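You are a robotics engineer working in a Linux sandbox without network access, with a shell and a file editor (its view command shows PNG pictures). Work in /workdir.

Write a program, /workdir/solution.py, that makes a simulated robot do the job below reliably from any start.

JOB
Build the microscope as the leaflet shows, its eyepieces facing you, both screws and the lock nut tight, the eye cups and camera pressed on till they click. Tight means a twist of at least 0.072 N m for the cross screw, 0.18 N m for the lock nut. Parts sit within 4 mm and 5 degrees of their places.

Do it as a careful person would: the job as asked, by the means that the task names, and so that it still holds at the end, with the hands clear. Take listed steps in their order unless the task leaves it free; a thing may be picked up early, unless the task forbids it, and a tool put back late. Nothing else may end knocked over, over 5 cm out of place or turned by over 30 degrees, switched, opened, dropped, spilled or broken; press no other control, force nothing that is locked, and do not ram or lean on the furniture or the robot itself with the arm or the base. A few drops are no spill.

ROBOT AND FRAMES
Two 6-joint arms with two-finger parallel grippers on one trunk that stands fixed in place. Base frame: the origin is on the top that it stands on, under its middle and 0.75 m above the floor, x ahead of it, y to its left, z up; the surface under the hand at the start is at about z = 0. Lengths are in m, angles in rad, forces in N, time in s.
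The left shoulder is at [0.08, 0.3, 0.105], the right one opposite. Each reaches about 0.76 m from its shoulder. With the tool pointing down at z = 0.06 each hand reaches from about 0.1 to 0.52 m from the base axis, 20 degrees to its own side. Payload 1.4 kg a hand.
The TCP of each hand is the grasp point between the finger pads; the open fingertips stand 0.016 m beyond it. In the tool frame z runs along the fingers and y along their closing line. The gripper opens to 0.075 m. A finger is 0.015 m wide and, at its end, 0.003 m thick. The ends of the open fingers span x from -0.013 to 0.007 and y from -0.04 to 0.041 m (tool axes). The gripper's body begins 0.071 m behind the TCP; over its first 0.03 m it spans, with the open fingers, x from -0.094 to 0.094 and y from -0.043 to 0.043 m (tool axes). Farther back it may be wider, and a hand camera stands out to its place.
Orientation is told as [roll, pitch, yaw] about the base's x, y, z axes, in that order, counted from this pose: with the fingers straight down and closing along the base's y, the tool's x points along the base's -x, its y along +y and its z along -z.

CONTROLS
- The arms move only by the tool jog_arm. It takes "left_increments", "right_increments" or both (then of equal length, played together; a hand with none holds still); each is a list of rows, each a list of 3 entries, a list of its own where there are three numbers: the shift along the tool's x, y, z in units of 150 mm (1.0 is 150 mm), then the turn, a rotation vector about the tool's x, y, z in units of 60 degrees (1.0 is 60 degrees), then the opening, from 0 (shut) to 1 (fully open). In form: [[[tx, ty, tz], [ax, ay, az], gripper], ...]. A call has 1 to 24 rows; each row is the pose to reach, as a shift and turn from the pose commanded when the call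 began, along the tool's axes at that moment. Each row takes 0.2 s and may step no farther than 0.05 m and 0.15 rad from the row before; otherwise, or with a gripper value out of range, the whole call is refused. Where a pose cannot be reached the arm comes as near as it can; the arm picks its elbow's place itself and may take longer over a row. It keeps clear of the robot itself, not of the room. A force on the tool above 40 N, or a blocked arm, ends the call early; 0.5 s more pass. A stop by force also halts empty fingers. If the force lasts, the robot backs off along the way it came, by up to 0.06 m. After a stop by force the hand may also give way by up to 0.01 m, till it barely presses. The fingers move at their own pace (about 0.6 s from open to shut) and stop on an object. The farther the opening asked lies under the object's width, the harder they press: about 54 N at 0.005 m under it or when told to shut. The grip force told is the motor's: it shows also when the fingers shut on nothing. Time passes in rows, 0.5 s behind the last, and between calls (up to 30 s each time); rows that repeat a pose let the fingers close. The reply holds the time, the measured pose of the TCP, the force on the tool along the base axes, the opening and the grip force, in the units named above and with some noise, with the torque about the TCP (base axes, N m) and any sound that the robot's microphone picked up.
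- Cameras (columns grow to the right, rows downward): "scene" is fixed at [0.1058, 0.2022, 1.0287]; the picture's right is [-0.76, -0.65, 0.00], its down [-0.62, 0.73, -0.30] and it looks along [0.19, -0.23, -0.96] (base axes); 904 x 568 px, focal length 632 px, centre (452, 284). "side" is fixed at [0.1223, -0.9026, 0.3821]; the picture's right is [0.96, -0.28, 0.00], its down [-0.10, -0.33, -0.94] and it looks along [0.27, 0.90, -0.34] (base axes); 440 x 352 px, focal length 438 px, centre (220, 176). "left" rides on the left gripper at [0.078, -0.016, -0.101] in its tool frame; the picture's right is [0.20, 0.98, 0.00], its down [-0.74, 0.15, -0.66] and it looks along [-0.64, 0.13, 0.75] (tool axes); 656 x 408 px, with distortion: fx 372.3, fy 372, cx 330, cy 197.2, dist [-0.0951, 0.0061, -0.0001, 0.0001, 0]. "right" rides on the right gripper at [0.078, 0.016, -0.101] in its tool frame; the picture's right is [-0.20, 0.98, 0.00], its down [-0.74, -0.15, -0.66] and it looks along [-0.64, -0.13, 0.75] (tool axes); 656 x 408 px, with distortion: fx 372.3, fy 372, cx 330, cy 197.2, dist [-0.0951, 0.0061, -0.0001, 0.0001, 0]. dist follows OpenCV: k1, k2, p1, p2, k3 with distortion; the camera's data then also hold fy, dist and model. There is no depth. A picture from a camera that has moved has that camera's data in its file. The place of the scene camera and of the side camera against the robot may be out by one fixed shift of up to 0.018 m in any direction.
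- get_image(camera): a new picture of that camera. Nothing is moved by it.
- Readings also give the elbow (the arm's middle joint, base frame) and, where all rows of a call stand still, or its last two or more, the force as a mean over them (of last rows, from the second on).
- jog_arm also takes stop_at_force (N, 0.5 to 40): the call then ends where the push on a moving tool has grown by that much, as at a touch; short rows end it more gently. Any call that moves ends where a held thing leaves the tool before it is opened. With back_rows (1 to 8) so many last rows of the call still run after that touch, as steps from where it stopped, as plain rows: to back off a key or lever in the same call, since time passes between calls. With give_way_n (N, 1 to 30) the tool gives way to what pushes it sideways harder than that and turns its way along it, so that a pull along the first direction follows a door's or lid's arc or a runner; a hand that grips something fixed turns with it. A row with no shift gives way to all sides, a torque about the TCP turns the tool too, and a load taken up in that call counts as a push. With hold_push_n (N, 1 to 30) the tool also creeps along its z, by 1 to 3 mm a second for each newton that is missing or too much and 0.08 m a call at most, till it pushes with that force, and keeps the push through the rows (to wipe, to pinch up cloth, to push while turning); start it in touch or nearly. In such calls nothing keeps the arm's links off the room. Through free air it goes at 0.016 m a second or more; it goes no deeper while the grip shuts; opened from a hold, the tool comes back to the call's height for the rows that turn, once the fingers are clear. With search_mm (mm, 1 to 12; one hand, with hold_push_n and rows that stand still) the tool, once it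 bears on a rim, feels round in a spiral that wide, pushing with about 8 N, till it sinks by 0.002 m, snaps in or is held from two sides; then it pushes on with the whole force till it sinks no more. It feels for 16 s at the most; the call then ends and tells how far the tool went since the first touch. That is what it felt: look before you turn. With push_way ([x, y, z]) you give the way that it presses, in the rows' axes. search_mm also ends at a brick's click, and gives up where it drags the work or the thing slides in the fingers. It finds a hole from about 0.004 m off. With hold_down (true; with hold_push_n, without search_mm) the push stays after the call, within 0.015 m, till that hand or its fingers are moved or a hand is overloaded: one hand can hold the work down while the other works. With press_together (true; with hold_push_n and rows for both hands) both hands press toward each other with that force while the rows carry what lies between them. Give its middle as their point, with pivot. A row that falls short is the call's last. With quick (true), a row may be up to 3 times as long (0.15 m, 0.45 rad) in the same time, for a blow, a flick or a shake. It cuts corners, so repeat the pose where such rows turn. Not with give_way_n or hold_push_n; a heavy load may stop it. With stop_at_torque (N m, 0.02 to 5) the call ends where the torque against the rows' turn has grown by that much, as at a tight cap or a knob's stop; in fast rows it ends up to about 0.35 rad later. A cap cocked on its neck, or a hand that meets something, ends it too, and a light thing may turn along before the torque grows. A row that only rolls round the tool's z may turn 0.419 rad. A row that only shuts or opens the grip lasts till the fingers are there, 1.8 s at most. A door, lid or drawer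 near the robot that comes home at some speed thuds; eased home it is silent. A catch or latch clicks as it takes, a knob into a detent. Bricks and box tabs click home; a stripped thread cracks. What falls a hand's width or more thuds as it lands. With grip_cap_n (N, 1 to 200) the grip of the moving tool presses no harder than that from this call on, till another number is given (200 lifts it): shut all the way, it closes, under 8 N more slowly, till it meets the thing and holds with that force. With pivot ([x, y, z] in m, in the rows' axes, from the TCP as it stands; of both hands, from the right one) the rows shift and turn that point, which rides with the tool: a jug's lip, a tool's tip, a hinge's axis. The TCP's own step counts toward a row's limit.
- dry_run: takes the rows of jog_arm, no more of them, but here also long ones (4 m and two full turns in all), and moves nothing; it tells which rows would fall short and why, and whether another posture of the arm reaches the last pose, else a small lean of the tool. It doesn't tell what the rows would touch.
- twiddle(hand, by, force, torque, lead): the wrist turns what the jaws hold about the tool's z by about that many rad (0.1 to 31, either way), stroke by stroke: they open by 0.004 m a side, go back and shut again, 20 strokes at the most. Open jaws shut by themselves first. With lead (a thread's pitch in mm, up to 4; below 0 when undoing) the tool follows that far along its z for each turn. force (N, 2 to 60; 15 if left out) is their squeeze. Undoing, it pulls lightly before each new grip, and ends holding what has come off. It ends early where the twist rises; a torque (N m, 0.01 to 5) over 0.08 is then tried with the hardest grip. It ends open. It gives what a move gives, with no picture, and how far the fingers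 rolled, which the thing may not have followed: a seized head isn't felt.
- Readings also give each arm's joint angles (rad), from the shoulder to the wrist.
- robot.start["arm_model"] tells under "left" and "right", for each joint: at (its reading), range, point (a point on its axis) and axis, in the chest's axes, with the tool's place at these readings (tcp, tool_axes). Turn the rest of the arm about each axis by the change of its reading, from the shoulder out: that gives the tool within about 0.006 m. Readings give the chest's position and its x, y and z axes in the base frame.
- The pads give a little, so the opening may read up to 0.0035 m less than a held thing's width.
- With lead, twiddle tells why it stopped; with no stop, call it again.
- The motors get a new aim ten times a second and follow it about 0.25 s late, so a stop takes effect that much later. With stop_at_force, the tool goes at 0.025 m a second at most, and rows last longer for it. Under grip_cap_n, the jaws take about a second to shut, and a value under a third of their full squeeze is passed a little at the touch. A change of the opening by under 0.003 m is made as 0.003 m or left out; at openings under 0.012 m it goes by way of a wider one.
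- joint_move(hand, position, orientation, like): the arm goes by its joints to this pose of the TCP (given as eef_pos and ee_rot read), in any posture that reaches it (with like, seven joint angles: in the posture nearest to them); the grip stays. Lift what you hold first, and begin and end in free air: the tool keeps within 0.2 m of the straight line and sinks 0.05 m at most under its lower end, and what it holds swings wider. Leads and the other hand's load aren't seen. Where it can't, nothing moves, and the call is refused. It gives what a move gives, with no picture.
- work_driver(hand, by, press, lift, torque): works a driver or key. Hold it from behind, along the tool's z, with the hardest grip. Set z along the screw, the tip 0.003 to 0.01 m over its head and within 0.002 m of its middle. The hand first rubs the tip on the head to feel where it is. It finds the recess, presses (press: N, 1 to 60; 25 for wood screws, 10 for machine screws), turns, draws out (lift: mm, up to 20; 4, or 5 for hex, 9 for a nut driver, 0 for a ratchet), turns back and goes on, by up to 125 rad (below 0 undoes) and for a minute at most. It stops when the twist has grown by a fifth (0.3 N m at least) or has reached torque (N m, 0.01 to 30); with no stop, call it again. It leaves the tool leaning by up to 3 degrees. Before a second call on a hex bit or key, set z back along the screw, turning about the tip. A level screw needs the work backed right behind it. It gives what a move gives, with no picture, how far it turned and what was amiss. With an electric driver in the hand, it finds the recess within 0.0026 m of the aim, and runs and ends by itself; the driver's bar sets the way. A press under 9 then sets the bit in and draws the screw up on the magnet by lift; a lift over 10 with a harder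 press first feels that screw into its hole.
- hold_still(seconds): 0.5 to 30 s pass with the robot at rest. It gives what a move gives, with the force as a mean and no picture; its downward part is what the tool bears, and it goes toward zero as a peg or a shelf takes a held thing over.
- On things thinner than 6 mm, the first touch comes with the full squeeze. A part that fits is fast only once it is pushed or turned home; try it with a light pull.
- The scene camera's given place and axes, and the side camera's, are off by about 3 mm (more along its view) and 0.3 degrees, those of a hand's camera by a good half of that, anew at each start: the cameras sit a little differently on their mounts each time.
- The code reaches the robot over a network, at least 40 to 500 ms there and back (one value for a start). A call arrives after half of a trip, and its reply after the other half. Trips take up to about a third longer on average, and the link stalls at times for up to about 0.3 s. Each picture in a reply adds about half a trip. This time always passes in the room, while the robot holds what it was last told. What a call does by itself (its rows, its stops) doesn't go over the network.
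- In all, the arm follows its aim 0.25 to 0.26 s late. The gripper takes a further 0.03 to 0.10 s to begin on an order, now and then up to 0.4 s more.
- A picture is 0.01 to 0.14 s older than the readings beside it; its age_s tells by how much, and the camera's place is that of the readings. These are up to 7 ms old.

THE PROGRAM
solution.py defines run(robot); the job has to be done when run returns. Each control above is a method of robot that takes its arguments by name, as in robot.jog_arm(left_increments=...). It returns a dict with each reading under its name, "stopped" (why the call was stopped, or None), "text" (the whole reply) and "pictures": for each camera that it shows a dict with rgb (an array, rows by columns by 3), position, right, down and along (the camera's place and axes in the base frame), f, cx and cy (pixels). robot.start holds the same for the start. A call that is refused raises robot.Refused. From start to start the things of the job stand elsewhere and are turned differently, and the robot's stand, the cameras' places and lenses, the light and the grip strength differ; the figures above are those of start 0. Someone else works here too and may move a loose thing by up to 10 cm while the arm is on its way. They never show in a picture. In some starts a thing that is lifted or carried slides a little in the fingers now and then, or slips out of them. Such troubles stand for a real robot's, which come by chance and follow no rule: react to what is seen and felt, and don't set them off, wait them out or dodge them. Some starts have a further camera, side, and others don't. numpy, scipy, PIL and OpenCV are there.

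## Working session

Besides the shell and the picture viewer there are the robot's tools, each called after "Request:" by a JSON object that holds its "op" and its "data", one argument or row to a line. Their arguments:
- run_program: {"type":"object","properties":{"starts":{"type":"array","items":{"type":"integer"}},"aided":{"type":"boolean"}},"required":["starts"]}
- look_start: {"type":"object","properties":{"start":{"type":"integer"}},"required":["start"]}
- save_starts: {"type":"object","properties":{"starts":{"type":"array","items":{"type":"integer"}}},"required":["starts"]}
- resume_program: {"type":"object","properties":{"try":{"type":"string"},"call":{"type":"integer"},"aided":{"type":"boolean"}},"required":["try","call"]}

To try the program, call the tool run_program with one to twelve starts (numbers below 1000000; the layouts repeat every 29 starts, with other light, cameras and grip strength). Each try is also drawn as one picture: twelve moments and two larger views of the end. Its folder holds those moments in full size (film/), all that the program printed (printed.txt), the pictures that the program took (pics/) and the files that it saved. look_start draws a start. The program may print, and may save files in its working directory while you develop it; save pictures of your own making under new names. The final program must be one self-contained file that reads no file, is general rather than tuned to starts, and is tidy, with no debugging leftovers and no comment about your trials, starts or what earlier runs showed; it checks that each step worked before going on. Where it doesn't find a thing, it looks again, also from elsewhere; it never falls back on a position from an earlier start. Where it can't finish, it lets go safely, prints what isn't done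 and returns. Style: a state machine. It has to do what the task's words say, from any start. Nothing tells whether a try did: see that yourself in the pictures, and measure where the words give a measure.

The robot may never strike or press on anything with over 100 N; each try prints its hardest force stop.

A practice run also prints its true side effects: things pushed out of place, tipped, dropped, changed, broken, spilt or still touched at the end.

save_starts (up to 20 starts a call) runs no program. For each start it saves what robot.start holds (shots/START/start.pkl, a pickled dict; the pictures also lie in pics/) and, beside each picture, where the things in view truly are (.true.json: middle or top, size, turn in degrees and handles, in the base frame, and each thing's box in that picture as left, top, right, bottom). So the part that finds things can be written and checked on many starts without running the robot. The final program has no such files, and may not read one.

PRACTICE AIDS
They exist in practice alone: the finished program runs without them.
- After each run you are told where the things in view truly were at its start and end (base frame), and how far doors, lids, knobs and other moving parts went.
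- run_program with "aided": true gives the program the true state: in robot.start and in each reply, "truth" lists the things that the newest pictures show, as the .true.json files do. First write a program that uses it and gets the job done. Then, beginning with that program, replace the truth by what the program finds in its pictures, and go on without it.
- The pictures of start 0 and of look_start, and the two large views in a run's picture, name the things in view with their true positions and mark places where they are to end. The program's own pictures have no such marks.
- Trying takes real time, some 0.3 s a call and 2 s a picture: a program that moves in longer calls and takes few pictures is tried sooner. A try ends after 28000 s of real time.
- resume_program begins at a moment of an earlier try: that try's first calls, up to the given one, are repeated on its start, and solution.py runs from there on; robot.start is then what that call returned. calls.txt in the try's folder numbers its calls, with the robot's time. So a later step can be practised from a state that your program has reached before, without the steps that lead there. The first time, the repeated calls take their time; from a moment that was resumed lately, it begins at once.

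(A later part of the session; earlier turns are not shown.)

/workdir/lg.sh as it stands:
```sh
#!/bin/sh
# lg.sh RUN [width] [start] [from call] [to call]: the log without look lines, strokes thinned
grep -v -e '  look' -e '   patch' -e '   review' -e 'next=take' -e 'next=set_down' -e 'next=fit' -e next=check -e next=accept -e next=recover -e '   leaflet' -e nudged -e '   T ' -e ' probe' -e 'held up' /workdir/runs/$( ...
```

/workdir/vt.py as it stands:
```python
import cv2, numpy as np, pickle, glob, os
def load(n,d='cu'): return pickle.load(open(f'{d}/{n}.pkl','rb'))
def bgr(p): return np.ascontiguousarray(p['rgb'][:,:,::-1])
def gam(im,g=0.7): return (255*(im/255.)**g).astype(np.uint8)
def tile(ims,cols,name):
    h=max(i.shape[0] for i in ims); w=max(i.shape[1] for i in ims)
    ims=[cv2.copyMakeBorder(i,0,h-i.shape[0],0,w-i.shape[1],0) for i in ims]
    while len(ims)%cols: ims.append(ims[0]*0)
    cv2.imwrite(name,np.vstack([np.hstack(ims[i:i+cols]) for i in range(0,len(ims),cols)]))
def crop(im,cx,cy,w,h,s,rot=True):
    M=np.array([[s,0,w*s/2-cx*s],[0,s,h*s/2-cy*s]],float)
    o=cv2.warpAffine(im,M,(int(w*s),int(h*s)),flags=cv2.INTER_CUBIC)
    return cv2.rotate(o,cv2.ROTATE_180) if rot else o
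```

View /workdir/v/a.png

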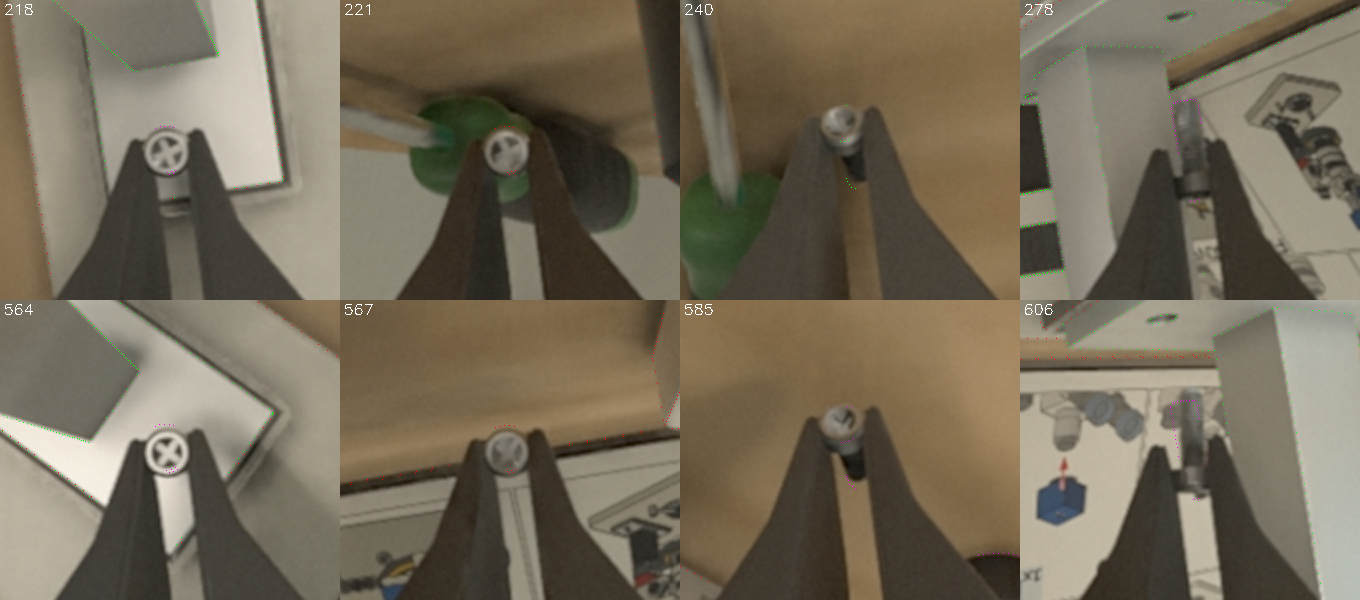

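```bash
cd /workdir; python3 ov.py 55_1 56 58 218 -s 2 -k disc -c 0,0,230,200; grep -e stroke -e '!' -e TROUBLE -e result -e home -e swing runs/055_start2/log.txt | awk '$1>180 && $1<330' | sed 's/; the commanded.*//' | cut -c1-200 | head -48
```

```text
  nudged wooden block 0.5197 0.7249 [0.4 -2.2 -0.0|0.0 0.0 0.7]
  nudged zoom barrel 0.4965 0.9223 [1.0 -1.5 -0.0|-0.0 0.0 -0.0]
56 base:336/0.81 lamp:164/0.71 camer:113/0.72 tube:111/0.66 disc:102/0.77 cup:96/0.73 block:44/0.72 barre:24/0.92 screw:17/0.67
  nudged short spacer 0.6633 0.865 [-0.8 -0.0 -0.1|0.0 0.0 -5.6]
  nudged focus arm 0.1273 0.6789 [1.4 0.9 0.0|-0.0 -0.0 0.5]
58 base:349/0.82 lamp:243/0.74 barre:175/0.89 cup:116/0.77 eyepi:110/0.76 disc:79/0.13 space:59/0.86 arm:34/0.68 head:16/0.93 colum:7/0.60
218 base:111/0.87 colum:112/0.82 clip:95/0.81 disc:90/0.14 clip:17/0.94 arm:11/0.30
192 swing 68 68
213 home [0.5 1.1 7.4|0.9 -1.2 -0.0] [-0.6 -2.9 1.2]
217 result 0.6653 14.13 [-0.1 0.1 4.9|-0.1 -0.2 -0.0] [1.2 1.1 0.5|1.9 1.9 0.1]
229   stroke 5 0.0078 58.1 [-10.9 5.8 -0.1] [0.03 -0.05 0.1] [0.8 -0.7 3.0|0.4 0.4 -0.0] [-0.547 0.47 1.58] [-2.7 3.8 -1] 9
231   stroke 4.834 0.0078 57 [-9.3 4.5 0.2] [0.04 -0.09 0.05] [0.5 -0.6 2.7|0.2 0.2 0.1] [-1.61 0.622 2] [0.8 1.8 0] 9
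233   stroke 4.668 0.0078 58.1 [6.3 -4.3 2.4] [0.17 0.05 0.03] [-0.2 -0.3 2.7|0.0 -0.1 0.4] [-0.318 -0.685 1.61] [1.4 -0.8 -0.7] 9
235   stroke 4.501 0.0078 57.3 [-8.6 5.2 0.2] [0.05 -0.03 0.1] [0.7 -0.6 2.3|0.1 0.6 -0.0] [1.25 -0.36 2] [-3.6 4.8 -1.7] 9
237   stroke 4.335 0.0078 58.1 [9.1 -3.5 3] [0.15 0.06 0.01] [0.5 -0.5 1.4|-0.0 0.4 -0.2] [-0.119 0.517 1.79] [-1.6 2 0] 9
239   stroke 4.169 0.0078 58.1 [-6 4.2 -0.2] [0.05 -0.07 -0.01] [0.7 -0.1 1.8|0.2 0.1 0.1] [-1.67 0.335 1.45] [1.7 -0.7 -0.1] 9
241   stroke 4.003 0.0078 57.6 [-8.9 5.4 0] [0 -0.07 0.05] [0.3 -0.3 2.1|0.2 0.6 0.2] [0.193 0.398 1.29] [3.8 -3.8 1] 9
243   stroke 3.836 0.0078 58.1 [-9.8 5.6 0.1] [0.06 0.02 0.13] [0.5 -0.5 1.8|0.2 0.3 0.3] [-0.849 0.552 1.13] [2.5 -1.7 -0.1] 9
245   stroke 3.67 0.0078 58.1 [-7.6 4.3 0.3] [0.11 -0.04 0.08] [-0.2 -0.7 2.5|0.1 0.1 0.4] [-1 0.605 0.763] [1.8 -0.5 0.3] 9
247   stroke 3.504 0.0078 58.1 [4.6 -3 0.3] [0 0.02 0.03] [-0.3 -0.2 1.3|0.1 0.2 0.2] [-0.319 -0.189 0.859] [3.6 -3.4 -0.2] 9
249   stroke 3.338 0.0078 58.3 [-9.6 6.1 0] [0.02 -0.07 0.03] [-0.0 -0.8 1.8|0.0 0.4 0.2] [0.0708 1.08 0.641] [-1.3 2.6 -0.7] 9
251   stroke 3.172 0.0078 58.3 [-7.2 4.6 0.4] [0.03 -0.07 0.05] [-0.4 -0.6 2.0|0.0 -0.0 0.7] [0.24 -0.29 1.08] [-1.8 4 -1.5] 9
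253   stroke 3.005 0.0078 58.2 [-7.2 4.4 -0.5] [0.02 -0.06 0.04] [-0.2 -0.9 1.4|-0.1 0.4 0.2] [0.424 -0.228 0.939] [-3.1 4.8 -0.5] 9
255   stroke 2.839 0.0078 58.1 [-9 5.8 0.6] [0.06 -0.03 0.08] [-0.1 -0.7 1.4|-0.0 0.2 0.5] [0.0139 -1.06 0.783] [-1 2.1 0.3] 9
257   stroke 2.673 0.0078 58.2 [0.1 0 1.1] [0.05 0.01 0.07] [-0.4 -0.7 1.1|0.1 0.4 0.1] [-0.98 0.47 0.0116] [1.9 -2.4 0.5] 9
259   stroke 2.507 0.0078 57.8 [-7.7 5.9 0.3] [-0.07 0.01 0.02] [-1.4 -0.9 1.8|0.1 0.2 0.3] [-0.535 0.757 0.012] [0.1 2 -0.2] 9
261   stroke 2.34 0.0078 57.7 [-8.3 3.7 0.5] [0.11 -0.07 0.06] [-0.9 -0.6 1.4|0.1 -0.1 0.5] [-0.865 0.854 -0.08] [1.8 -2.2 1.1] 9
263   stroke 2.174 0.0078 58 [-7.2 4.3 -0.2] [0.08 0 0.09] [-1.1 -0.8 1.8|-0.1 -0.1 0.5] [0.441 0.532 -0.0212] [3.4 -4.5 0.6] 9
265   stroke 2.008 0.0078 58.2 [-11.1 4.9 -0.6] [-0.04 -0.01 0.04] [-1.0 -0.9 1.5|-0.2 -0.1 0.5] [-0.346 0.671 -0.613] [2.6 -3.3 1.3] 9
267   stroke 1.842 0.0078 58 [8.4 -3.9 4.4] [0.16 0.06 0.05] [-2.0 -0.9 1.3|-0.1 -0.0 0.7] [-0.851 0.801 -0.518] [0.7 -1 1.1] 9
269   stroke 1.676 0.0078 57.8 [-7.9 4 -1.2] [0.04 0.03 0.07] [-1.3 -0.8 1.5|-0.2 0.1 0.8] [0.0908 0.497 -0.048] [2.7 -1.8 1.8] 9
271   stroke 1.509 0.0078 57.9 [-7.3 4.3 1] [0.05 -0.03 0.01] [-1.6 -1.0 1.5|0.1 0.2 0.5] [-0.638 0.232 -0.385] [3.6 -2.8 0.8] 9
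273   stroke 1.343 0.0078 57.9 [-7.9 3.8 -0.3] [0.04 -0.06 0.06] [-1.6 -0.8 1.2|-0.1 0.1 0.6] [0.336 0.562 -0.591] [2.7 -2 1] 9
275   stroke 1.177 0.0078 58.4 [-4.7 1.7 0.5] [0.06 -0.05 0.06] [-1.7 -1.1 0.6|-0.1 -0.2 0.7] [-0.0102 0.776 -1.12] [-1.4 1.8 -1.8] 9
277   stroke 1.011 0.0078 57.9 [-8.6 5 -0.1] [0.11 0.02 0.09] [-1.3 -0.5 0.7|-0.1 -0.4 0.8] [-0.0958 0.321 -0.929] [0.7 0.3 -0.3] 9
279   stroke 0.8444 0.0078 58.4 [-8 3.8 -0.1] [0.09 0.02 0.07] [-1.6 -1.2 1.0|-0.0 -0.1 0.5] [-1.04 -0.545 -0.988] [0.4 -0.1 1.6] 9
281   stroke 0.6782 0.0078 57.7 [-8.6 4.3 1.1] [0.06 -0.04 0.06] [-1.6 -0.7 0.9|0.1 -0.4 0.9] [-0.0276 0.917 -1.08] [-0.1 1.4 1.1] 9
283   stroke 0.512 0.0074 58.3 [-8.6 5.7 0.1] [0 -0.01 0.06] [-1.9 -0.7 0.8|0.2 -0.5 0.9] [-0.373 0.337 -1.52] [3.2 -2.9 1.5] 9
285   stroke 0.3458 0.0078 58.2 [-8.4 5 -0.1] [0.02 -0.04 0.07] [-1.7 -1.0 0.5|-0.0 -0.4 0.9] [-0.705 -0.514 -1.58] [2.3 -3 1.6] 9
287   stroke 0.1796 0.0078 57.8 [0.9 -0.1 2.9] [0.08 0.02 0.04] [-2.2 -1.0 0.5|-0.2 -0.7 0.6] [-0.0153 0.201 -2.05] [3.6 -3.5 1.8] 9
289   stroke 0.01333 0.0078 58.3 [-9.7 5.4 0.7] [-0.06 0 0.06] [-2.4 -1.1 0.6|-0.4 -0.6 0.7] [-0.5 1.66 -1.75] [1.4 -2.4 1.7] 9
291   stroke -0.1529 0.0074 57.9 [5.1 -2.8 2.3] [0.07 -0.05 0.03] [-2.8 -0.8 0.2|-0.2 -0.7 1.4] [-0.356 -0.35 -1.84] [2.6 -2.3 0.2] 9
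292    ! stopped in row 7 (left hand): the torque grew by the amount asked
293   stroke -0.3191 0.0078 58.2 [5.1 -1.4 1.1] [0 0.08 -0.09] [-2.9 -4.1 -0.1|-22.3 -0.6 -17.0] [0.597 -0.236 -1.68] [1.5 -1.3 2.4] 5
294    ! stopped in row 3 (left hand): the torque grew by the amount asked
295   stroke -0.3191 0.0078 58.3 [2.2 -1.7 1.1] [0.05 0.01 -0.06] [-4.3 -8.1 2.1|-50.8 -0.2 -40.3] [0.294 -0.674 -1.66] [-2.8 4.1 -0.2] 0
297   stroke -0.3191 0.0074 58.1 [-7.5 5.2 0.4] [0.04 -0.03 0.12] [-1.9 -1.5 -0.6|-1.0 -0.1 0.5] [0.752 0.464 -1.92] [0.7 -1.1 0.7] 9
298    ! stopped in row 9 (left hand): the held thing left the tool
299   stroke -0.3191 0 39.5 [1.8 0 1.8] [0.11 0.04 0.01] [-1.6 -4.2 -5.0|-12.4 0.0 -9.7] [1.21 0.0292 -1.93] [-4.1 4.8 0.1] 7
311    ! stopped in row 4 (left hand): the force on the tool passed its limit at 40 N (the readings are from after the stop)
312   stroke -0.3191 0 44.5 [-3.2 4.1 0.2] [0.01 0.04 0.01] [-3.1 -13.2 -0.2|-38.8 1.1 -33.4] [-0.427 -0.892 -2.14] [-4.1 6 -2.1] 2
323    ! stopped in row 10 (left hand): the torque grew by the amount asked
324   stroke -0.3191 0.0074 58.3 [5.5 -2.6 2] [0.11 0 0.07] [-3.1 -0.9 -0.3|-0.6 0.3 -0.7] [1.67 0.428 -1.29] [-10 13.1 3.7] 9
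325    ! stopped in row 4 (left hand): the torque grew by the amount asked
326   stroke -0.3191 0.0074 58 [1.7 -1.4 2.6] [0.03 0 -0.06] [-4.3 -8.5 2.1|-49.2 0.9 -39.6] [0.184 -1.62 -1.45] [-2.5 5.5 2.6] 1
```

View /workdir/v/a.png

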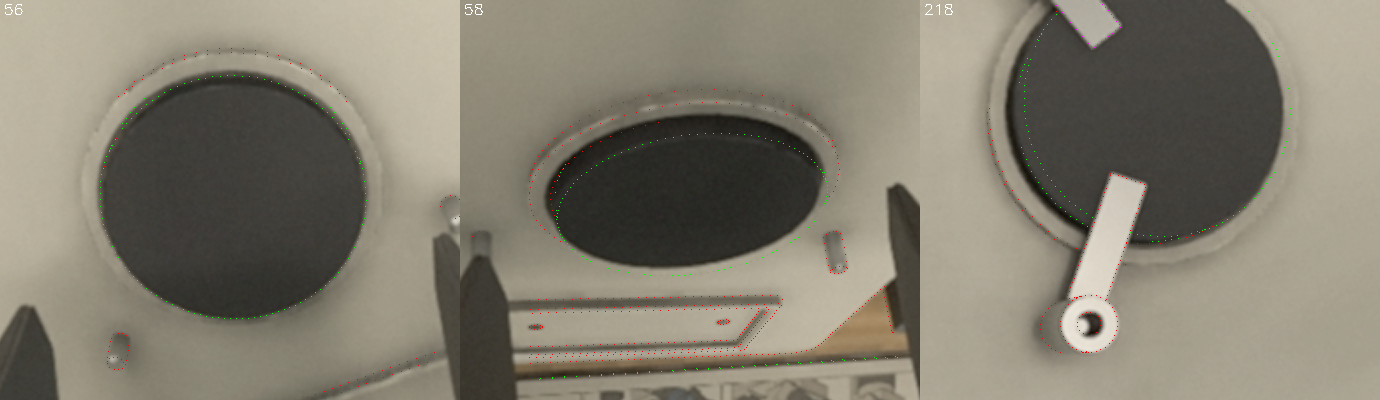

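```bash
cd /workdir; awk '$1>=299 && $1<=385' runs/055_start2/log.txt | sed 's/; the commanded.*//; s/(the readings.*//' | cut -c1-170 | head -50; python3 ov.py 55_2 220 224 303 307 316 320 -s 2 -k screw -c 0,0,230,180
```

```text
299   stroke -0.3191 0 39.5 [1.8 0 1.8] [0.11 0.04 0.01] [-1.6 -4.2 -5.0|-12.4 0.0 -9.7] [1.21 0.0292 -1.93] [-4.1 4.8 0.1] 7
302   look base:192/0.73 colum:102/0.64 clip:85/0.78 eyepi:63/0.81 disc:63/0.72 clip:53/0.73 eyepi:47/0.73 camer:39/0.67 head:22/0.90 block:11/0.58 screw:10/0.55
306   look base:166/0.69 colum:94/0.76 clip:87/0.76 eyepi:64/0.73 disc:52/0.68 eyepi:38/0.76 camer:37/0.66 clip:33/0.80 head:17/0.95 barre:14/0.70 screw:10/0.63 block:7/0
311    ! stopped in row 4 (left hand): the force on the tool passed its limit at 40 N 
312   stroke -0.3191 0 44.5 [-3.2 4.1 0.2] [0.01 0.04 0.01] [-3.1 -13.2 -0.2|-38.8 1.1 -33.4] [-0.427 -0.892 -2.14] [-4.1 6 -2.1] 2
315   look base:181/0.72 colum:112/0.67 clip:83/0.75 eyepi:64/0.81 disc:63/0.72 clip:53/0.71 eyepi:47/0.77 camer:39/0.63 barre:17/0.62 head:21/0.96 screw:10/0.64 block:9/
318   look base:163/0.69 colum:101/0.72 clip:86/0.72 eyepi:64/0.74 disc:51/0.69 eyepi:38/0.75 camer:37/0.67 clip:34/0.79 head:19/0.96 barre:17/0.78 screw:10/0.56 block:6/
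323    ! stopped in row 10 (left hand): the torque grew by the amount asked
324   stroke -0.3191 0.0074 58.3 [5.5 -2.6 2] [0.11 0 0.07] [-3.1 -0.9 -0.3|-0.6 0.3 -0.7] [1.67 0.428 -1.29] [-10 13.1 3.7] 9
325    ! stopped in row 4 (left hand): the torque grew by the amount asked
326   stroke -0.3191 0.0074 58 [1.7 -1.4 2.6] [0.03 0 -0.06] [-4.3 -8.5 2.1|-49.2 0.9 -39.6] [0.184 -1.62 -1.45] [-2.5 5.5 2.6] 1
327    ! stopped in row 7 (left hand): the force on the tool passed its limit at 40 N 
328   stroke -0.3191 0 41.5 [-0.3 1 0.3] [-0.01 0.06 -0.04] [-1.4 -8.1 -3.3|-29.9 0.3 -25.2] [2.29 0.63 -1.86] [-3 3.6 3] 4
331   look base:191/0.71 colum:109/0.66 clip:91/0.74 eyepi:63/0.80 disc:63/0.72 clip:52/0.74 eyepi:47/0.73 camer:39/0.67 head:22/0.95 screw:10/0.64 block:10/0.54 barre:6/
334   look base:166/0.70 colum:96/0.68 clip:85/0.75 eyepi:64/0.80 disc:59/0.70 clip:41/0.76 eyepi:39/0.77 camer:37/0.66 head:18/0.94 barre:13/0.75 screw:10/0.65 block:8/0
337    ! stopped in row 5 (left hand): the torque grew by the amount asked
338   stroke -0.3191 0.0074 58.5 [3 -1.8 1.8] [0.11 0.05 -0.06] [-3.3 -7.1 1.2|-34.9 -0.2 -28.8] [-0.0389 -1.67 -0.778] [-5.7 9.3 5.3] 3
339    ! stopped in row 4 (left hand): the force on the tool passed its limit at 40 N 
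340   stroke -0.3191 0 42.9 [-2.7 3.2 -0.6] [0.02 0.02 -0.03] [-2.9 -12.6 0.3|-39.4 1.2 -33.8] [-1.08 -0.696 -1.18] [-8.1 12.2 4.4] 2
343   look base:189/0.70 colum:109/0.69 clip:90/0.77 eyepi:64/0.80 disc:62/0.75 clip:51/0.74 eyepi:43/0.77 camer:39/0.67 head:21/0.96 barre:16/0.75 screw:10/0.59 block:10
345   look base:163/0.69 colum:100/0.72 clip:86/0.75 eyepi:64/0.74 disc:52/0.68 eyepi:38/0.74 camer:37/0.67 clip:36/0.78 head:19/0.97 barre:18/0.76 screw:10/0.66 block:7/
348    held up [-0.774 0.41 -0.945]
351    ! stopped in row 10 (left hand): the torque grew by the amount asked
352   stroke -0.3191 0.0074 58.2 [9 -4.7 2.9] [0.04 -0.01 -0.06] [-3.2 -0.8 0.7|-2.6 -0.2 -2.2] [-0.369 0.132 -1.39] [-3.7 6.4 4.7] 9
353    ! stopped in row 4 (left hand): the torque grew by the amount asked
354   stroke -0.3191 0.0074 58.9 [4.1 -3.3 1.8] [0.1 -0.04 -0.17] [-4.4 -8.1 2.2|-47.8 0.6 -38.4] [-0.622 -1.4 -1.13] [-3.9 7.4 5.3] 1
355    ! stopped in row 8 (left hand): the held thing left the tool
356   stroke -0.3191 0 42.6 [0 1.7 1.3] [0.08 0.05 0.03] [-1.2 -4.6 -4.3|-13.6 -0.1 -12.6] [0.739 1.56 -1.39] [-4.5 6.2 1.7] 7
359   look base:188/0.70 colum:109/0.68 clip:88/0.76 eyepi:63/0.81 disc:63/0.77 clip:52/0.74 eyepi:47/0.77 camer:39/0.67 head:22/0.94 barre:14/0.70 screw:10/0.56 block:9/
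361   look base:166/0.69 colum:94/0.74 clip:86/0.77 eyepi:64/0.74 disc:56/0.68 eyepi:38/0.78 camer:37/0.68 clip:34/0.77 head:19/0.95 barre:9/0.84 screw:10/0.65 block:8/0.
364    held up [-1.07 1.11 -0.641]
367    ! stopped in row 5 (left hand): the torque grew by the amount asked
368   stroke -0.3191 0.0074 58 [3 -1 1.7] [0.02 0.08 -0.06] [-3.4 -7.1 1.7|-34.9 -0.2 -28.6] [1.18 -0.0762 -0.967] [-8.2 11.1 3.8] 3
369    ! stopped in row 5 (left hand): the held thing left the tool
370   stroke -0.3191 0 41.4 [-0.6 2.3 2] [0.08 0.03 0.03] [-3.0 -8.7 -2.2|-32.5 0.2 -27.2] [0.297 1.07 -1.08] [-8.5 10.6 2.4] 3
373   look base:191/0.70 colum:108/0.65 clip:91/0.75 eyepi:63/0.80 disc:63/0.74 clip:53/0.75 eyepi:46/0.75 camer:39/0.68 head:22/0.93 barre:8/0.74 block:11/0.57 screw:10/
375   look base:167/0.68 colum:97/0.71 clip:85/0.70 eyepi:64/0.76 disc:58/0.73 clip:39/0.73 eyepi:39/0.78 camer:37/0.65 head:19/0.92 barre:8/0.85 screw:10/0.57 block:8/0.
378    held up [-0.792 0.372 -0.651]
381    ! stopped in row 10 (left hand): the torque grew by the amount asked
382   stroke -0.3191 0.0074 58.2 [9.3 -4.3 3.3] [0.01 0 -0.05] [-1.7 -0.8 -1.3|-2.8 -0.1 -2.8] [0.499 0.423 -1.43] [-0.1 1.1 3.2] 8
383    ! stopped in row 4 (left hand): the torque grew by the amount asked
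384   stroke -0.3191 0.0074 57.7 [-0.3 1.1 4.6] [-0.11 -0.14 -0.11] [-4.2 -7.8 2.9|-48.3 0.2 -38.8] [-0.541 -0.91 -0.966] [-11.7 15.2 4.6] 1
385    ! stopped in row 8 (left hand): the held thing left the tool
220 base:201/0.77 colum:143/0.60 clip:107/0.78 barre:90/0.87 head:91/0.61 eyepi:68/0.69 disc:67/0.63 eyepi:51/0.82 clip:45/0.70 camer:33/0.73 screw:14/0.67
  nudged binocular head 0.6593 0.9141 [-1.3 -0.9 -0.1|-0.0 0.0 3.9]
224 base:190/0.68 colum:104/0.62 clip:90/0.72 eyepi:63/0.77 disc:62/0.74 clip:50/0.71 eyepi:42/0.78 camer:38/0.65 head:21/0.91 barre:8/0.41 screw:12/0.76 block:11/0.67
303 base:192/0.73 colum:102/0.64 clip:85/0.78 eyepi:63/0.81 disc:63/0.72 clip:53/0.73 eyepi:47/0.73 camer:39/0.67 head:22/0.90 block:11/0.58 screw:10/0.55
307 base:166/0.69 colum:94/0.76 clip:87/0.76 eyepi:64/0.73 disc:52/0.68 eyepi:38/0.76 camer:37/0.66 clip:33/0.80 head:17/0.95 barre:14/0.70 screw:10/0.63 block:7/0.60
316 base:181/0.72 colum:112/0.67 clip:83/0.75 eyepi:64/0.81 disc:63/0.72 clip:53/0.71 eyepi:47/0.77 camer:39/0.63 barre:17/0.62 head:21/0.96 screw:10/0.64 block:9/0.59
320 base:163/0.69 colum:101/0.72 clip:86/0.72 eyepi:64/0.74 disc:51/0.69 eyepi:38/0.75 camer:37/0.67 clip:34/0.79 head:19/0.96 barre:17/0.78 screw:10/0.56 block:6/0.61
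```

View /workdir/v/a.png

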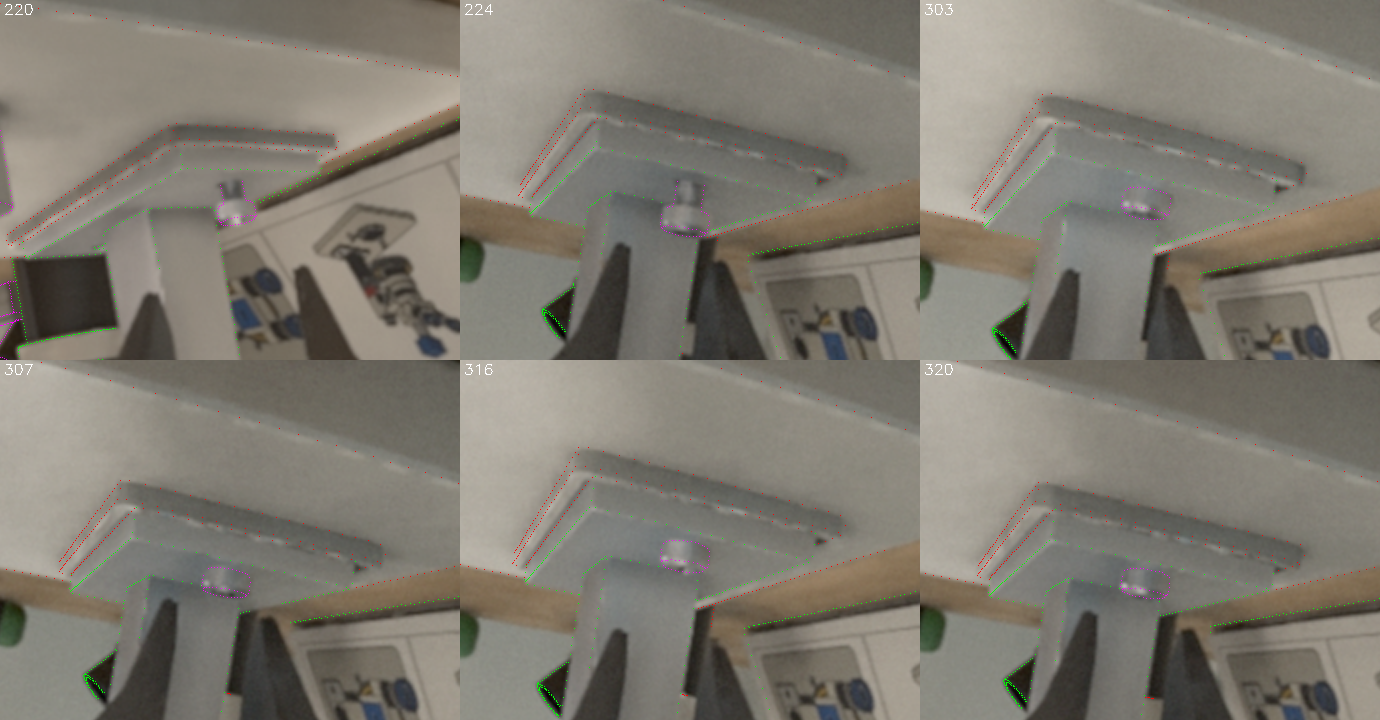

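```bash
cd /workdir; ./lg.sh 55 150 3 140 520 | grep -v -e '==' -e hover -e ' seen' -e 'put ' -e stroke -e 'torque grew' | head -70; echo; ./lg.sh 55 170 4 900 1290 | grep -v -e '==' -e stroke -e 'torque grew' | head -48
```

```text
154 home [0.1 -0.2 0.4|0.2 -0.3 -0.0] [1.5 0.9 1.3]
158 result 0.8546 145.7 [0.2 -0.4 0.3|0.1 -0.1 0.2] [0.3 0.2 0.7|0.2 0.3 0.2]
161 result 0.827 197.2 [0.2 -0.3 1.1|-0.0 0.1 0.3] [0.2 0.2 0.3|0.1 0.1 0.2]
161 swing 40 64
161 errand left screw screw False r c0.6 l95 w9 h-31 z20 r c1.0 l95 w9 h-150 z20 [0.35 -0.54]
170 grip screw 0.0023 [-0.4 -0.3 0.0|0.0 -0.2 -0.4]
172 TROUBLE the screw is not in its place
174 swing 40 64
174 errand left screw screw True r c0.7 l39 w9 h-31 z25 r c2.9 l39 w9 h-74^ z25 b1.5 [0.448 -0.378]
184 grip screw 0.0078 [0.0 0.1 0.5|0.5 -0.0 0.1]
189   sought screw None 0 [0.0 0.0 0.0|0.0 0.0 0.0]
189 load screw 0 [0.0 0.0 -0.5|-0.0 0.0 0.0]
189 TROUBLE the left screw does not go in
192 load screw 0.9626 [-0.2 0.0 -0.6|-0.0 -0.0 0.0]
198 swing 40 64
198 errand left screw screw False r c0.5 l64 w9 h-60 z19 r c0.6 l64 w9 h-0 z19 [0.24 -0.53]
210 grip screw 0.0074 [-0.7 0.1 -0.8|-0.1 -0.3 0.0]
213 load screw 0.7595 [0.6 0.0 0.7|-0.0 0.3 -0.0]
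218 swing 40 64
218 errand left screw screw True r c1.1 l45 w9 h-3^ z24 r c2.7 l45 w9 h-59 z24 b1.3 [0.448 -0.376]
221 TROUBLE the screw has moved
221 errand left screw screw True r c1.0 l45 w9 h0^ z24 r c2.7 l45 w9 h-59 z24 b1.3 [0.448 -0.376]
227    ! stopped in row 3 (right hand): the force on the tool passed its limit at 40 N (the readings are from after the stop)
228    ! stopped in row 1 (right hand): the force on the tool passed its limit at 40 N (the readings are from after the stop)
231 grip screw 0.0078 [4.9 -0.8 -9.3|-0.8 2.1 0.8]
234    ! stopped in row 18 (right hand): the held thing left the tool
234 TROUBLE the screw is not in its place
245 errand left screw screw False r c0.8 l83.5 w9 h18 z18 r c0.7 l83.5 w9 h0 z18 [0.28 -0.715]
254 grip screw 0.0051 [-0.1 0.6 -0.7|-0.1 0.2 -0.2]
258   sought screw None 0.5926 [19.6 0.2 11.8|0.2 -24.3 0.1]
258 load screw 0.6201 [6.8 -0.1 13.2|0.2 23.4 0.4]
266 errand left screw screw True r c1.0 l45 w9 h2^ z24 r c2.7 l45 w9 h-59 z24 b1.3 [0.448 -0.376]
269 TROUBLE the screw has moved
269 errand left screw screw True r c1.2 l45 w9 h2^ z24 r c2.7 l45 w9 h-59 z24 b1.3 [0.448 -0.376]
280 grip screw 0.025 [6.9 -0.8 -3.2|0.2 3.4 -0.0]
282    ! stopped in row 3 (right hand): the held thing left the tool
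282 TROUBLE the screw is not in its place
312 errand left screw screw False r c3.2 l57 w19 h-56 z11 r c3.0 l57 w19 h167^ z11 [0.205 -0.35]
320 grip screw 0.0179 [0.9 0.2 0.1|-0.1 0.1 0.3]
324 load screw 0.796 [-1.1 -0.1 -0.1|0.0 -0.1 -0.0]
329 errand left screw screw True r c1.0 l45 w9 h-90^ z24 r c2.7 l45 w9 h-59 z24 b1.3 [0.449 -0.375]
336 grip screw 0.0078 [1.2 0.4 0.1|-0.0 -0.3 0.1]
340 load screw 0.8819 [-1.2 0.1 -0.0|-0.1 0.3 0.0]
347    ! the right tool went since the first touch: [-0.0027, -0.001, -0.0064] / stopped in row 2 (right hand): it sank and bears again, or is held fr
348   sought screw None 0 [0.0 0.0 0.0|0.0 0.0 0.0]
350   sought screw None 0 [0.0 0.0 0.0|0.0 0.0 0.0]
350 home [0.8 1.1 8.9|0.1 -0.7 0.3] [-6.8 1.1 4.6]
354 result 0.7164 8.857 [-0.2 0.1 4.6|-0.0 -0.1 0.0] [1.4 0.9 0.6|1.9 1.9 0.1]
494 swing 8 32
494 errand right screw zoom barrel False r c0.3 l39 w58 h-30 z82 r c0.3 l39 w58 h-60 z82 [0.33 -0.715]
505 grip zoom barrel 0.0573 [-0.5 -0.0 0.0|-0.1 0.2 -0.0]
508 load zoom barrel 0.8204 [0.7 -0.1 -0.2|0.1 -0.2 -0.1]
512    ! heard: thud
514 swing 32 32
514 TROUBLE there is no way to get at the right screw

905 grip screw 0.0078 [1.0 -0.3 0.0|0.0 0.2 0.1]
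908 load screw 0.6725 [-1.2 -0.2 -0.1|0.1 -0.2 -0.1]
910 put screw [0.5 -0.4 0.3|0.2 0.0 -0.2]
914 swing 76 76
914 errand right screw screw True r c0.7 l51 w9 h90 z22 r c2.6 l51 w9 h87^ z22 b1.4 [0.416 -0.135]
924 grip screw 0.0077 [-0.4 -0.0 1.5|-0.1 0.2 0.0]
928   sought screw None 0 [0.0 0.0 0.0|0.0 0.0 0.0]
928 load screw 0 [0.3 -0.0 -1.6|0.0 -0.2 0.0]
928 TROUBLE the right screw does not go in
931   sought screw 0.4492 0.3179 [0.0 0.0 0.0|0.0 0.0 0.0]
931 load screw 0.4492 [0.4 -0.0 -1.6|0.0 -0.2 0.0]
932 put screw [0.4 -0.6 -0.4|-0.2 -0.1 -0.0]
936 swing 76 76
936 errand right screw screw True r c0.8 l45 w9 h-30 z23 r c2.5 l45 w9 h101^ z23 b1.6 [0.416 -0.134]
945 grip screw 0.0077 [0.3 -0.6 0.4|-0.2 -0.1 0.3]
949   sought screw None 0 [0.0 0.0 0.0|0.0 0.0 0.0]
949 load screw 0 [-0.2 0.0 -0.3|0.0 0.1 -0.0]
949 TROUBLE the right screw does not go in
952   sought screw None 0.2481 [0.0 0.0 0.0|0.0 0.0 0.0]
952 load screw 0 [-0.2 0.0 -0.3|0.0 0.1 -0.0]
953 put screw [0.7 -0.5 -0.6|0.2 -0.4 -0.1]
957 errand right screw screw False r c0.5 l83.5 w9 h153 z14 r c0.6 l83.5 w9 h90 z14 [0.325 -0.24]
965 grip screw 0.0077 [0.3 0.6 0.9|0.2 -0.3 -0.0]
969   sought screw None 0.7933 [8.5 0.1 -3.9|-0.0 -10.6 0.1]
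969 load screw 0.9613 [-6.2 -0.1 5.8|0.1 10.8 -0.1]
972 put screw [0.9 -0.0 0.8|-0.4 -0.5 0.2]
976 errand right screw screw True r c1.5 l39 w9 h90 z25 r c2.4 l39 w9 h86^ z25 b1.6 [0.416 -0.134]
987 grip screw 0.0077 [-0.3 0.4 -0.9|-0.4 0.1 -0.4]
991   sought screw None 0 [0.0 0.0 0.0|0.0 0.0 0.0]
991 load screw 0 [0.4 0.0 0.9|0.0 -0.1 0.0]
991 TROUBLE the right screw does not go in
994 load screw 0.842 [0.2 -0.0 0.9|0.0 -0.2 0.0]
995 put screw [0.6 -1.0 -1.6|-0.2 -0.1 -0.2]
999 errand right screw screw False r c0.6 l83.5 w9 h86 z14 r c0.7 l83.5 w9 h107 z14 [0.36 -0.245]
1006 grip screw 0.0077 [0.1 -0.8 0.1|-0.3 -0.3 -0.2]
1009 load screw 0.9073 [-0.3 0.1 -0.1|-0.0 0.2 -0.0]
1010 put screw [0.9 0.6 -1.0|-0.0 0.0 0.1]
1014 errand right screw screw True r c1.1 l51 w9 h120^ z23 r c2.2 l51 w9 h41 z23 b1.3 [0.416 -0.134]
1021 grip screw 0.0077 [0.7 -0.3 0.4|0.2 -0.2 0.1]
1025 load screw 0.696 [-0.6 0.2 -0.3|-0.2 0.2 0.0]
1031 hover [0.0 0.3 17.9|-0.2 0.0 0.1] [0.5 0.5 0.4|0.5 0.5 0.5] [-1 -1.1 0.7]
1033   sought screw None 0 [0.0 0.0 0.0|0.0 0.0 0.0]
1033 held thing not seen 0
1033 seen [-0.0 -1.1 -6.0|-0.3 -0.1 -0.2] [1.7 0.3 1.4]
1035   sought screw None 0 [0.0 0.0 0.0|0.0 0.0 0.0]
1035 held thing not seen 0
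1035 home [0.6 -1.2 8.0|-0.3 -0.3 -0.3] [-1 -0.5 3.9]
1039 result 0.8099 15.44 [-0.2 -0.0 5.6|-0.1 0.2 -0.0] [1.1 1.2 0.4|1.9 1.9 0.1]
```

```bash
cd /workdir; awk '$1>=505 && $1<=514' runs/055_start3/log.txt | cut -c1-200; ./lg.sh 55 170 4 1260 1290 | grep -v -e '==' -e stroke -e 'torque grew' | head -20;  python3 ov.py 55_3 508 514 164 168 223 226 -s 0.7
```

```text
505 grip zoom barrel 0.0573 [-0.5 -0.0 0.0|-0.1 0.2 -0.0]
506 == checkpoint right screw next=set_down t=987 cpu=109
508   look barre:316/0.82 head:191/0.70
508 load zoom barrel 0.8204 [0.7 -0.1 -0.2|0.1 -0.2 -0.1]
510 put zoom barrel [9.4 -1.4 8.0|-0.3 -1.6 -0.2]
512    ! heard: thud
514   look barre:228/0.02 head:35/0.92
514 == checkpoint right screw next=plan t=999 cpu=109
514 swing 32 32
514 TROUBLE there is no way to get at the right screw
514 == checkpoint right screw next=recover t=999 cpu=115
1263 hover [0.0 -0.0 161.1|0.5 -0.3 0.0] [0.8 0.6 0.7|0.3 0.3 0.4] [-2.5 -0.2 -2.5]
1265 seen [2.1 0.6 -4.0|0.2 -1.0 0.4] [3.9 -1 2.4]
1267 slid [2.3 0.4 119.6|0.3 -1.4 0.5] [0.7 0.5 1.7]
1269 slid [3.1 1.2 92.5|0.4 -2.5 0.5] [1.2 0.8 3.2]
1271 slid [3.4 0.9 62.9|0.7 -2.7 -0.1] [2.7 0.4 3.2]
1273 slid [5.3 1.4 39.0|1.0 -4.0 0.3] [6.7 -0.1 4.9]
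1275   sought long spacer 0.4411 0.8273 [-6.0 -1.9 -2.4|-1.5 6.3 -0.3]
1275 slid [0.7 -0.8 26.8|-0.9 1.1 -0.3] [-0.2 5 6]
1277 slid [3.9 0.6 27.1|0.3 -2.1 0.4] [3.3 7.2 8.8]
1282 TROUBLE the long spacer has slid in the fingers
1282 TROUBLE the right arm does not reach
1282 TROUBLE the right arm does not reach
1282 TROUBLE the right arm does not reach
1282 TROUBLE the right arm does not reach
1282 TROUBLE the right arm does not reach
1282 TROUBLE the right arm does not reach
1282 TROUBLE the right arm does not reach
1282 TROUBLE the right arm does not reach
1282 TROUBLE the right arm does not reach
1282 TROUBLE the right arm does not reach
508 barre:316/0.82 head:191/0.70
514 barre:228/0.02 head:35/0.92
164 head:270/0.61 barre:124/0.83 cup:77/0.84 tube:74/0.69 screw:42/0.64 screw:41/0.81
168 head:244/0.60 tube:83/0.66 barre:55/0.69 screw:47/0.63 cup:33/0.90 screw:30/0.75
223 base:84/0.97 cup:192/0.80 nut:66/0.13 camer:62/0.75 screw:36/0.76
226 base:76/0.96 cup:192/0.79 nut:62/0.08 screw:41/0.75
```

View /workdir/v/a.png

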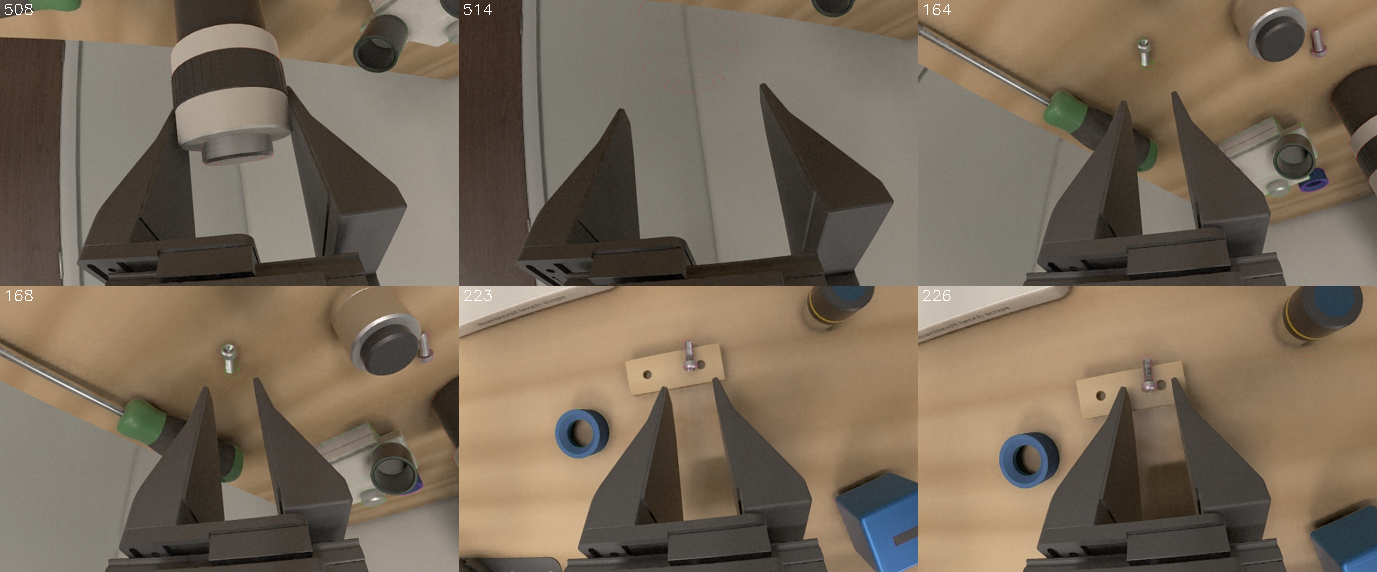

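```bash
cd /workdir; python3 ov.py 55_3 164 168 173 -s 4 -k screw -c 0,0,110,90 >/dev/null; cp v/a.png v/b.png; python3 ov.py 55_4 1262 1265 1269 1273 1275 1277 -s 1.35 -c 150,0,340,260; python3 -c "
import cv2,numpy as np
a,b=cv2.imread('v/a.png'),cv2.imread('v/b.png'); w=max(a.shape[1],b.shape[1]); p=lambda x:np.pad(x,((0,0),(0,w-x.shape[1]),(0,0))); cv2.imwrite('v/a.png',np.vstack([p(b),p(a)]))"; grep errand runs/055_start4/log.txt | tail -1
```

```text
  nudged long spacer 0.5632 0.819 [-2.6 -2.3 1.2|-1.9 1.7 -1.0]
1262 lamp:255/0.86 base:58/0.91 arm:115/0.72 space:91/0.82 eyepi:68/0.72 cup:40/0.69 nut:37/0.95 colum:33/0.93 space:18/0.93 disc:7/0.08
  nudged long spacer 0.5858 0.8349 [-2.6 -2.3 1.2|-1.9 1.7 -0.7]
1265 lamp:258/0.87 base:59/0.92 arm:109/0.73 space:91/0.83 eyepi:71/0.70 cup:52/0.68 nut:38/0.95 colum:35/0.93 space:17/0.94
1269 lamp:329/0.86 base:100/0.93 cup:111/0.76 space:107/0.71 eyepi:89/0.81 colum:72/0.91 arm:71/0.72 nut:44/0.95 screw:6/0.57
  nudged long spacer 0.5037 0.6769 [-4.9 -2.1 -2.4|-1.7 1.0 -0.4]
1273 base:152/0.92 cup:134/0.76 eyepi:107/0.75 lamp:113/0.82 colum:86/0.79 space:75/0.68 clip:55/0.83 disc:38/0.48 arm:28/0.67 nut:14/0.91 screw:8/0.92
1275 base:148/0.92 cup:138/0.76 eyepi:111/0.77 colum:77/0.78 lamp:83/0.80 space:47/0.44 clip:67/0.70 disc:43/0.46 arm:27/0.69 screw:8/0.87
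  nudged long spacer 0.5494 0.8509 [-3.7 -0.8 1.6|-0.6 2.9 -0.2]
1277 base:141/0.92 cup:142/0.75 eyepi:111/0.74 lamp:95/0.75 colum:78/0.74 space:55/0.85 clip:55/0.70 arm:40/0.62 disc:39/0.52 screw:9/0.86 nut:8/0.86
1176 errand long spacer long spacer True r c0.6 l45 w32 h150^ z65 r c1.5 l45 w32 h86^ z65 b0.8 [0.419 -0.103]
```

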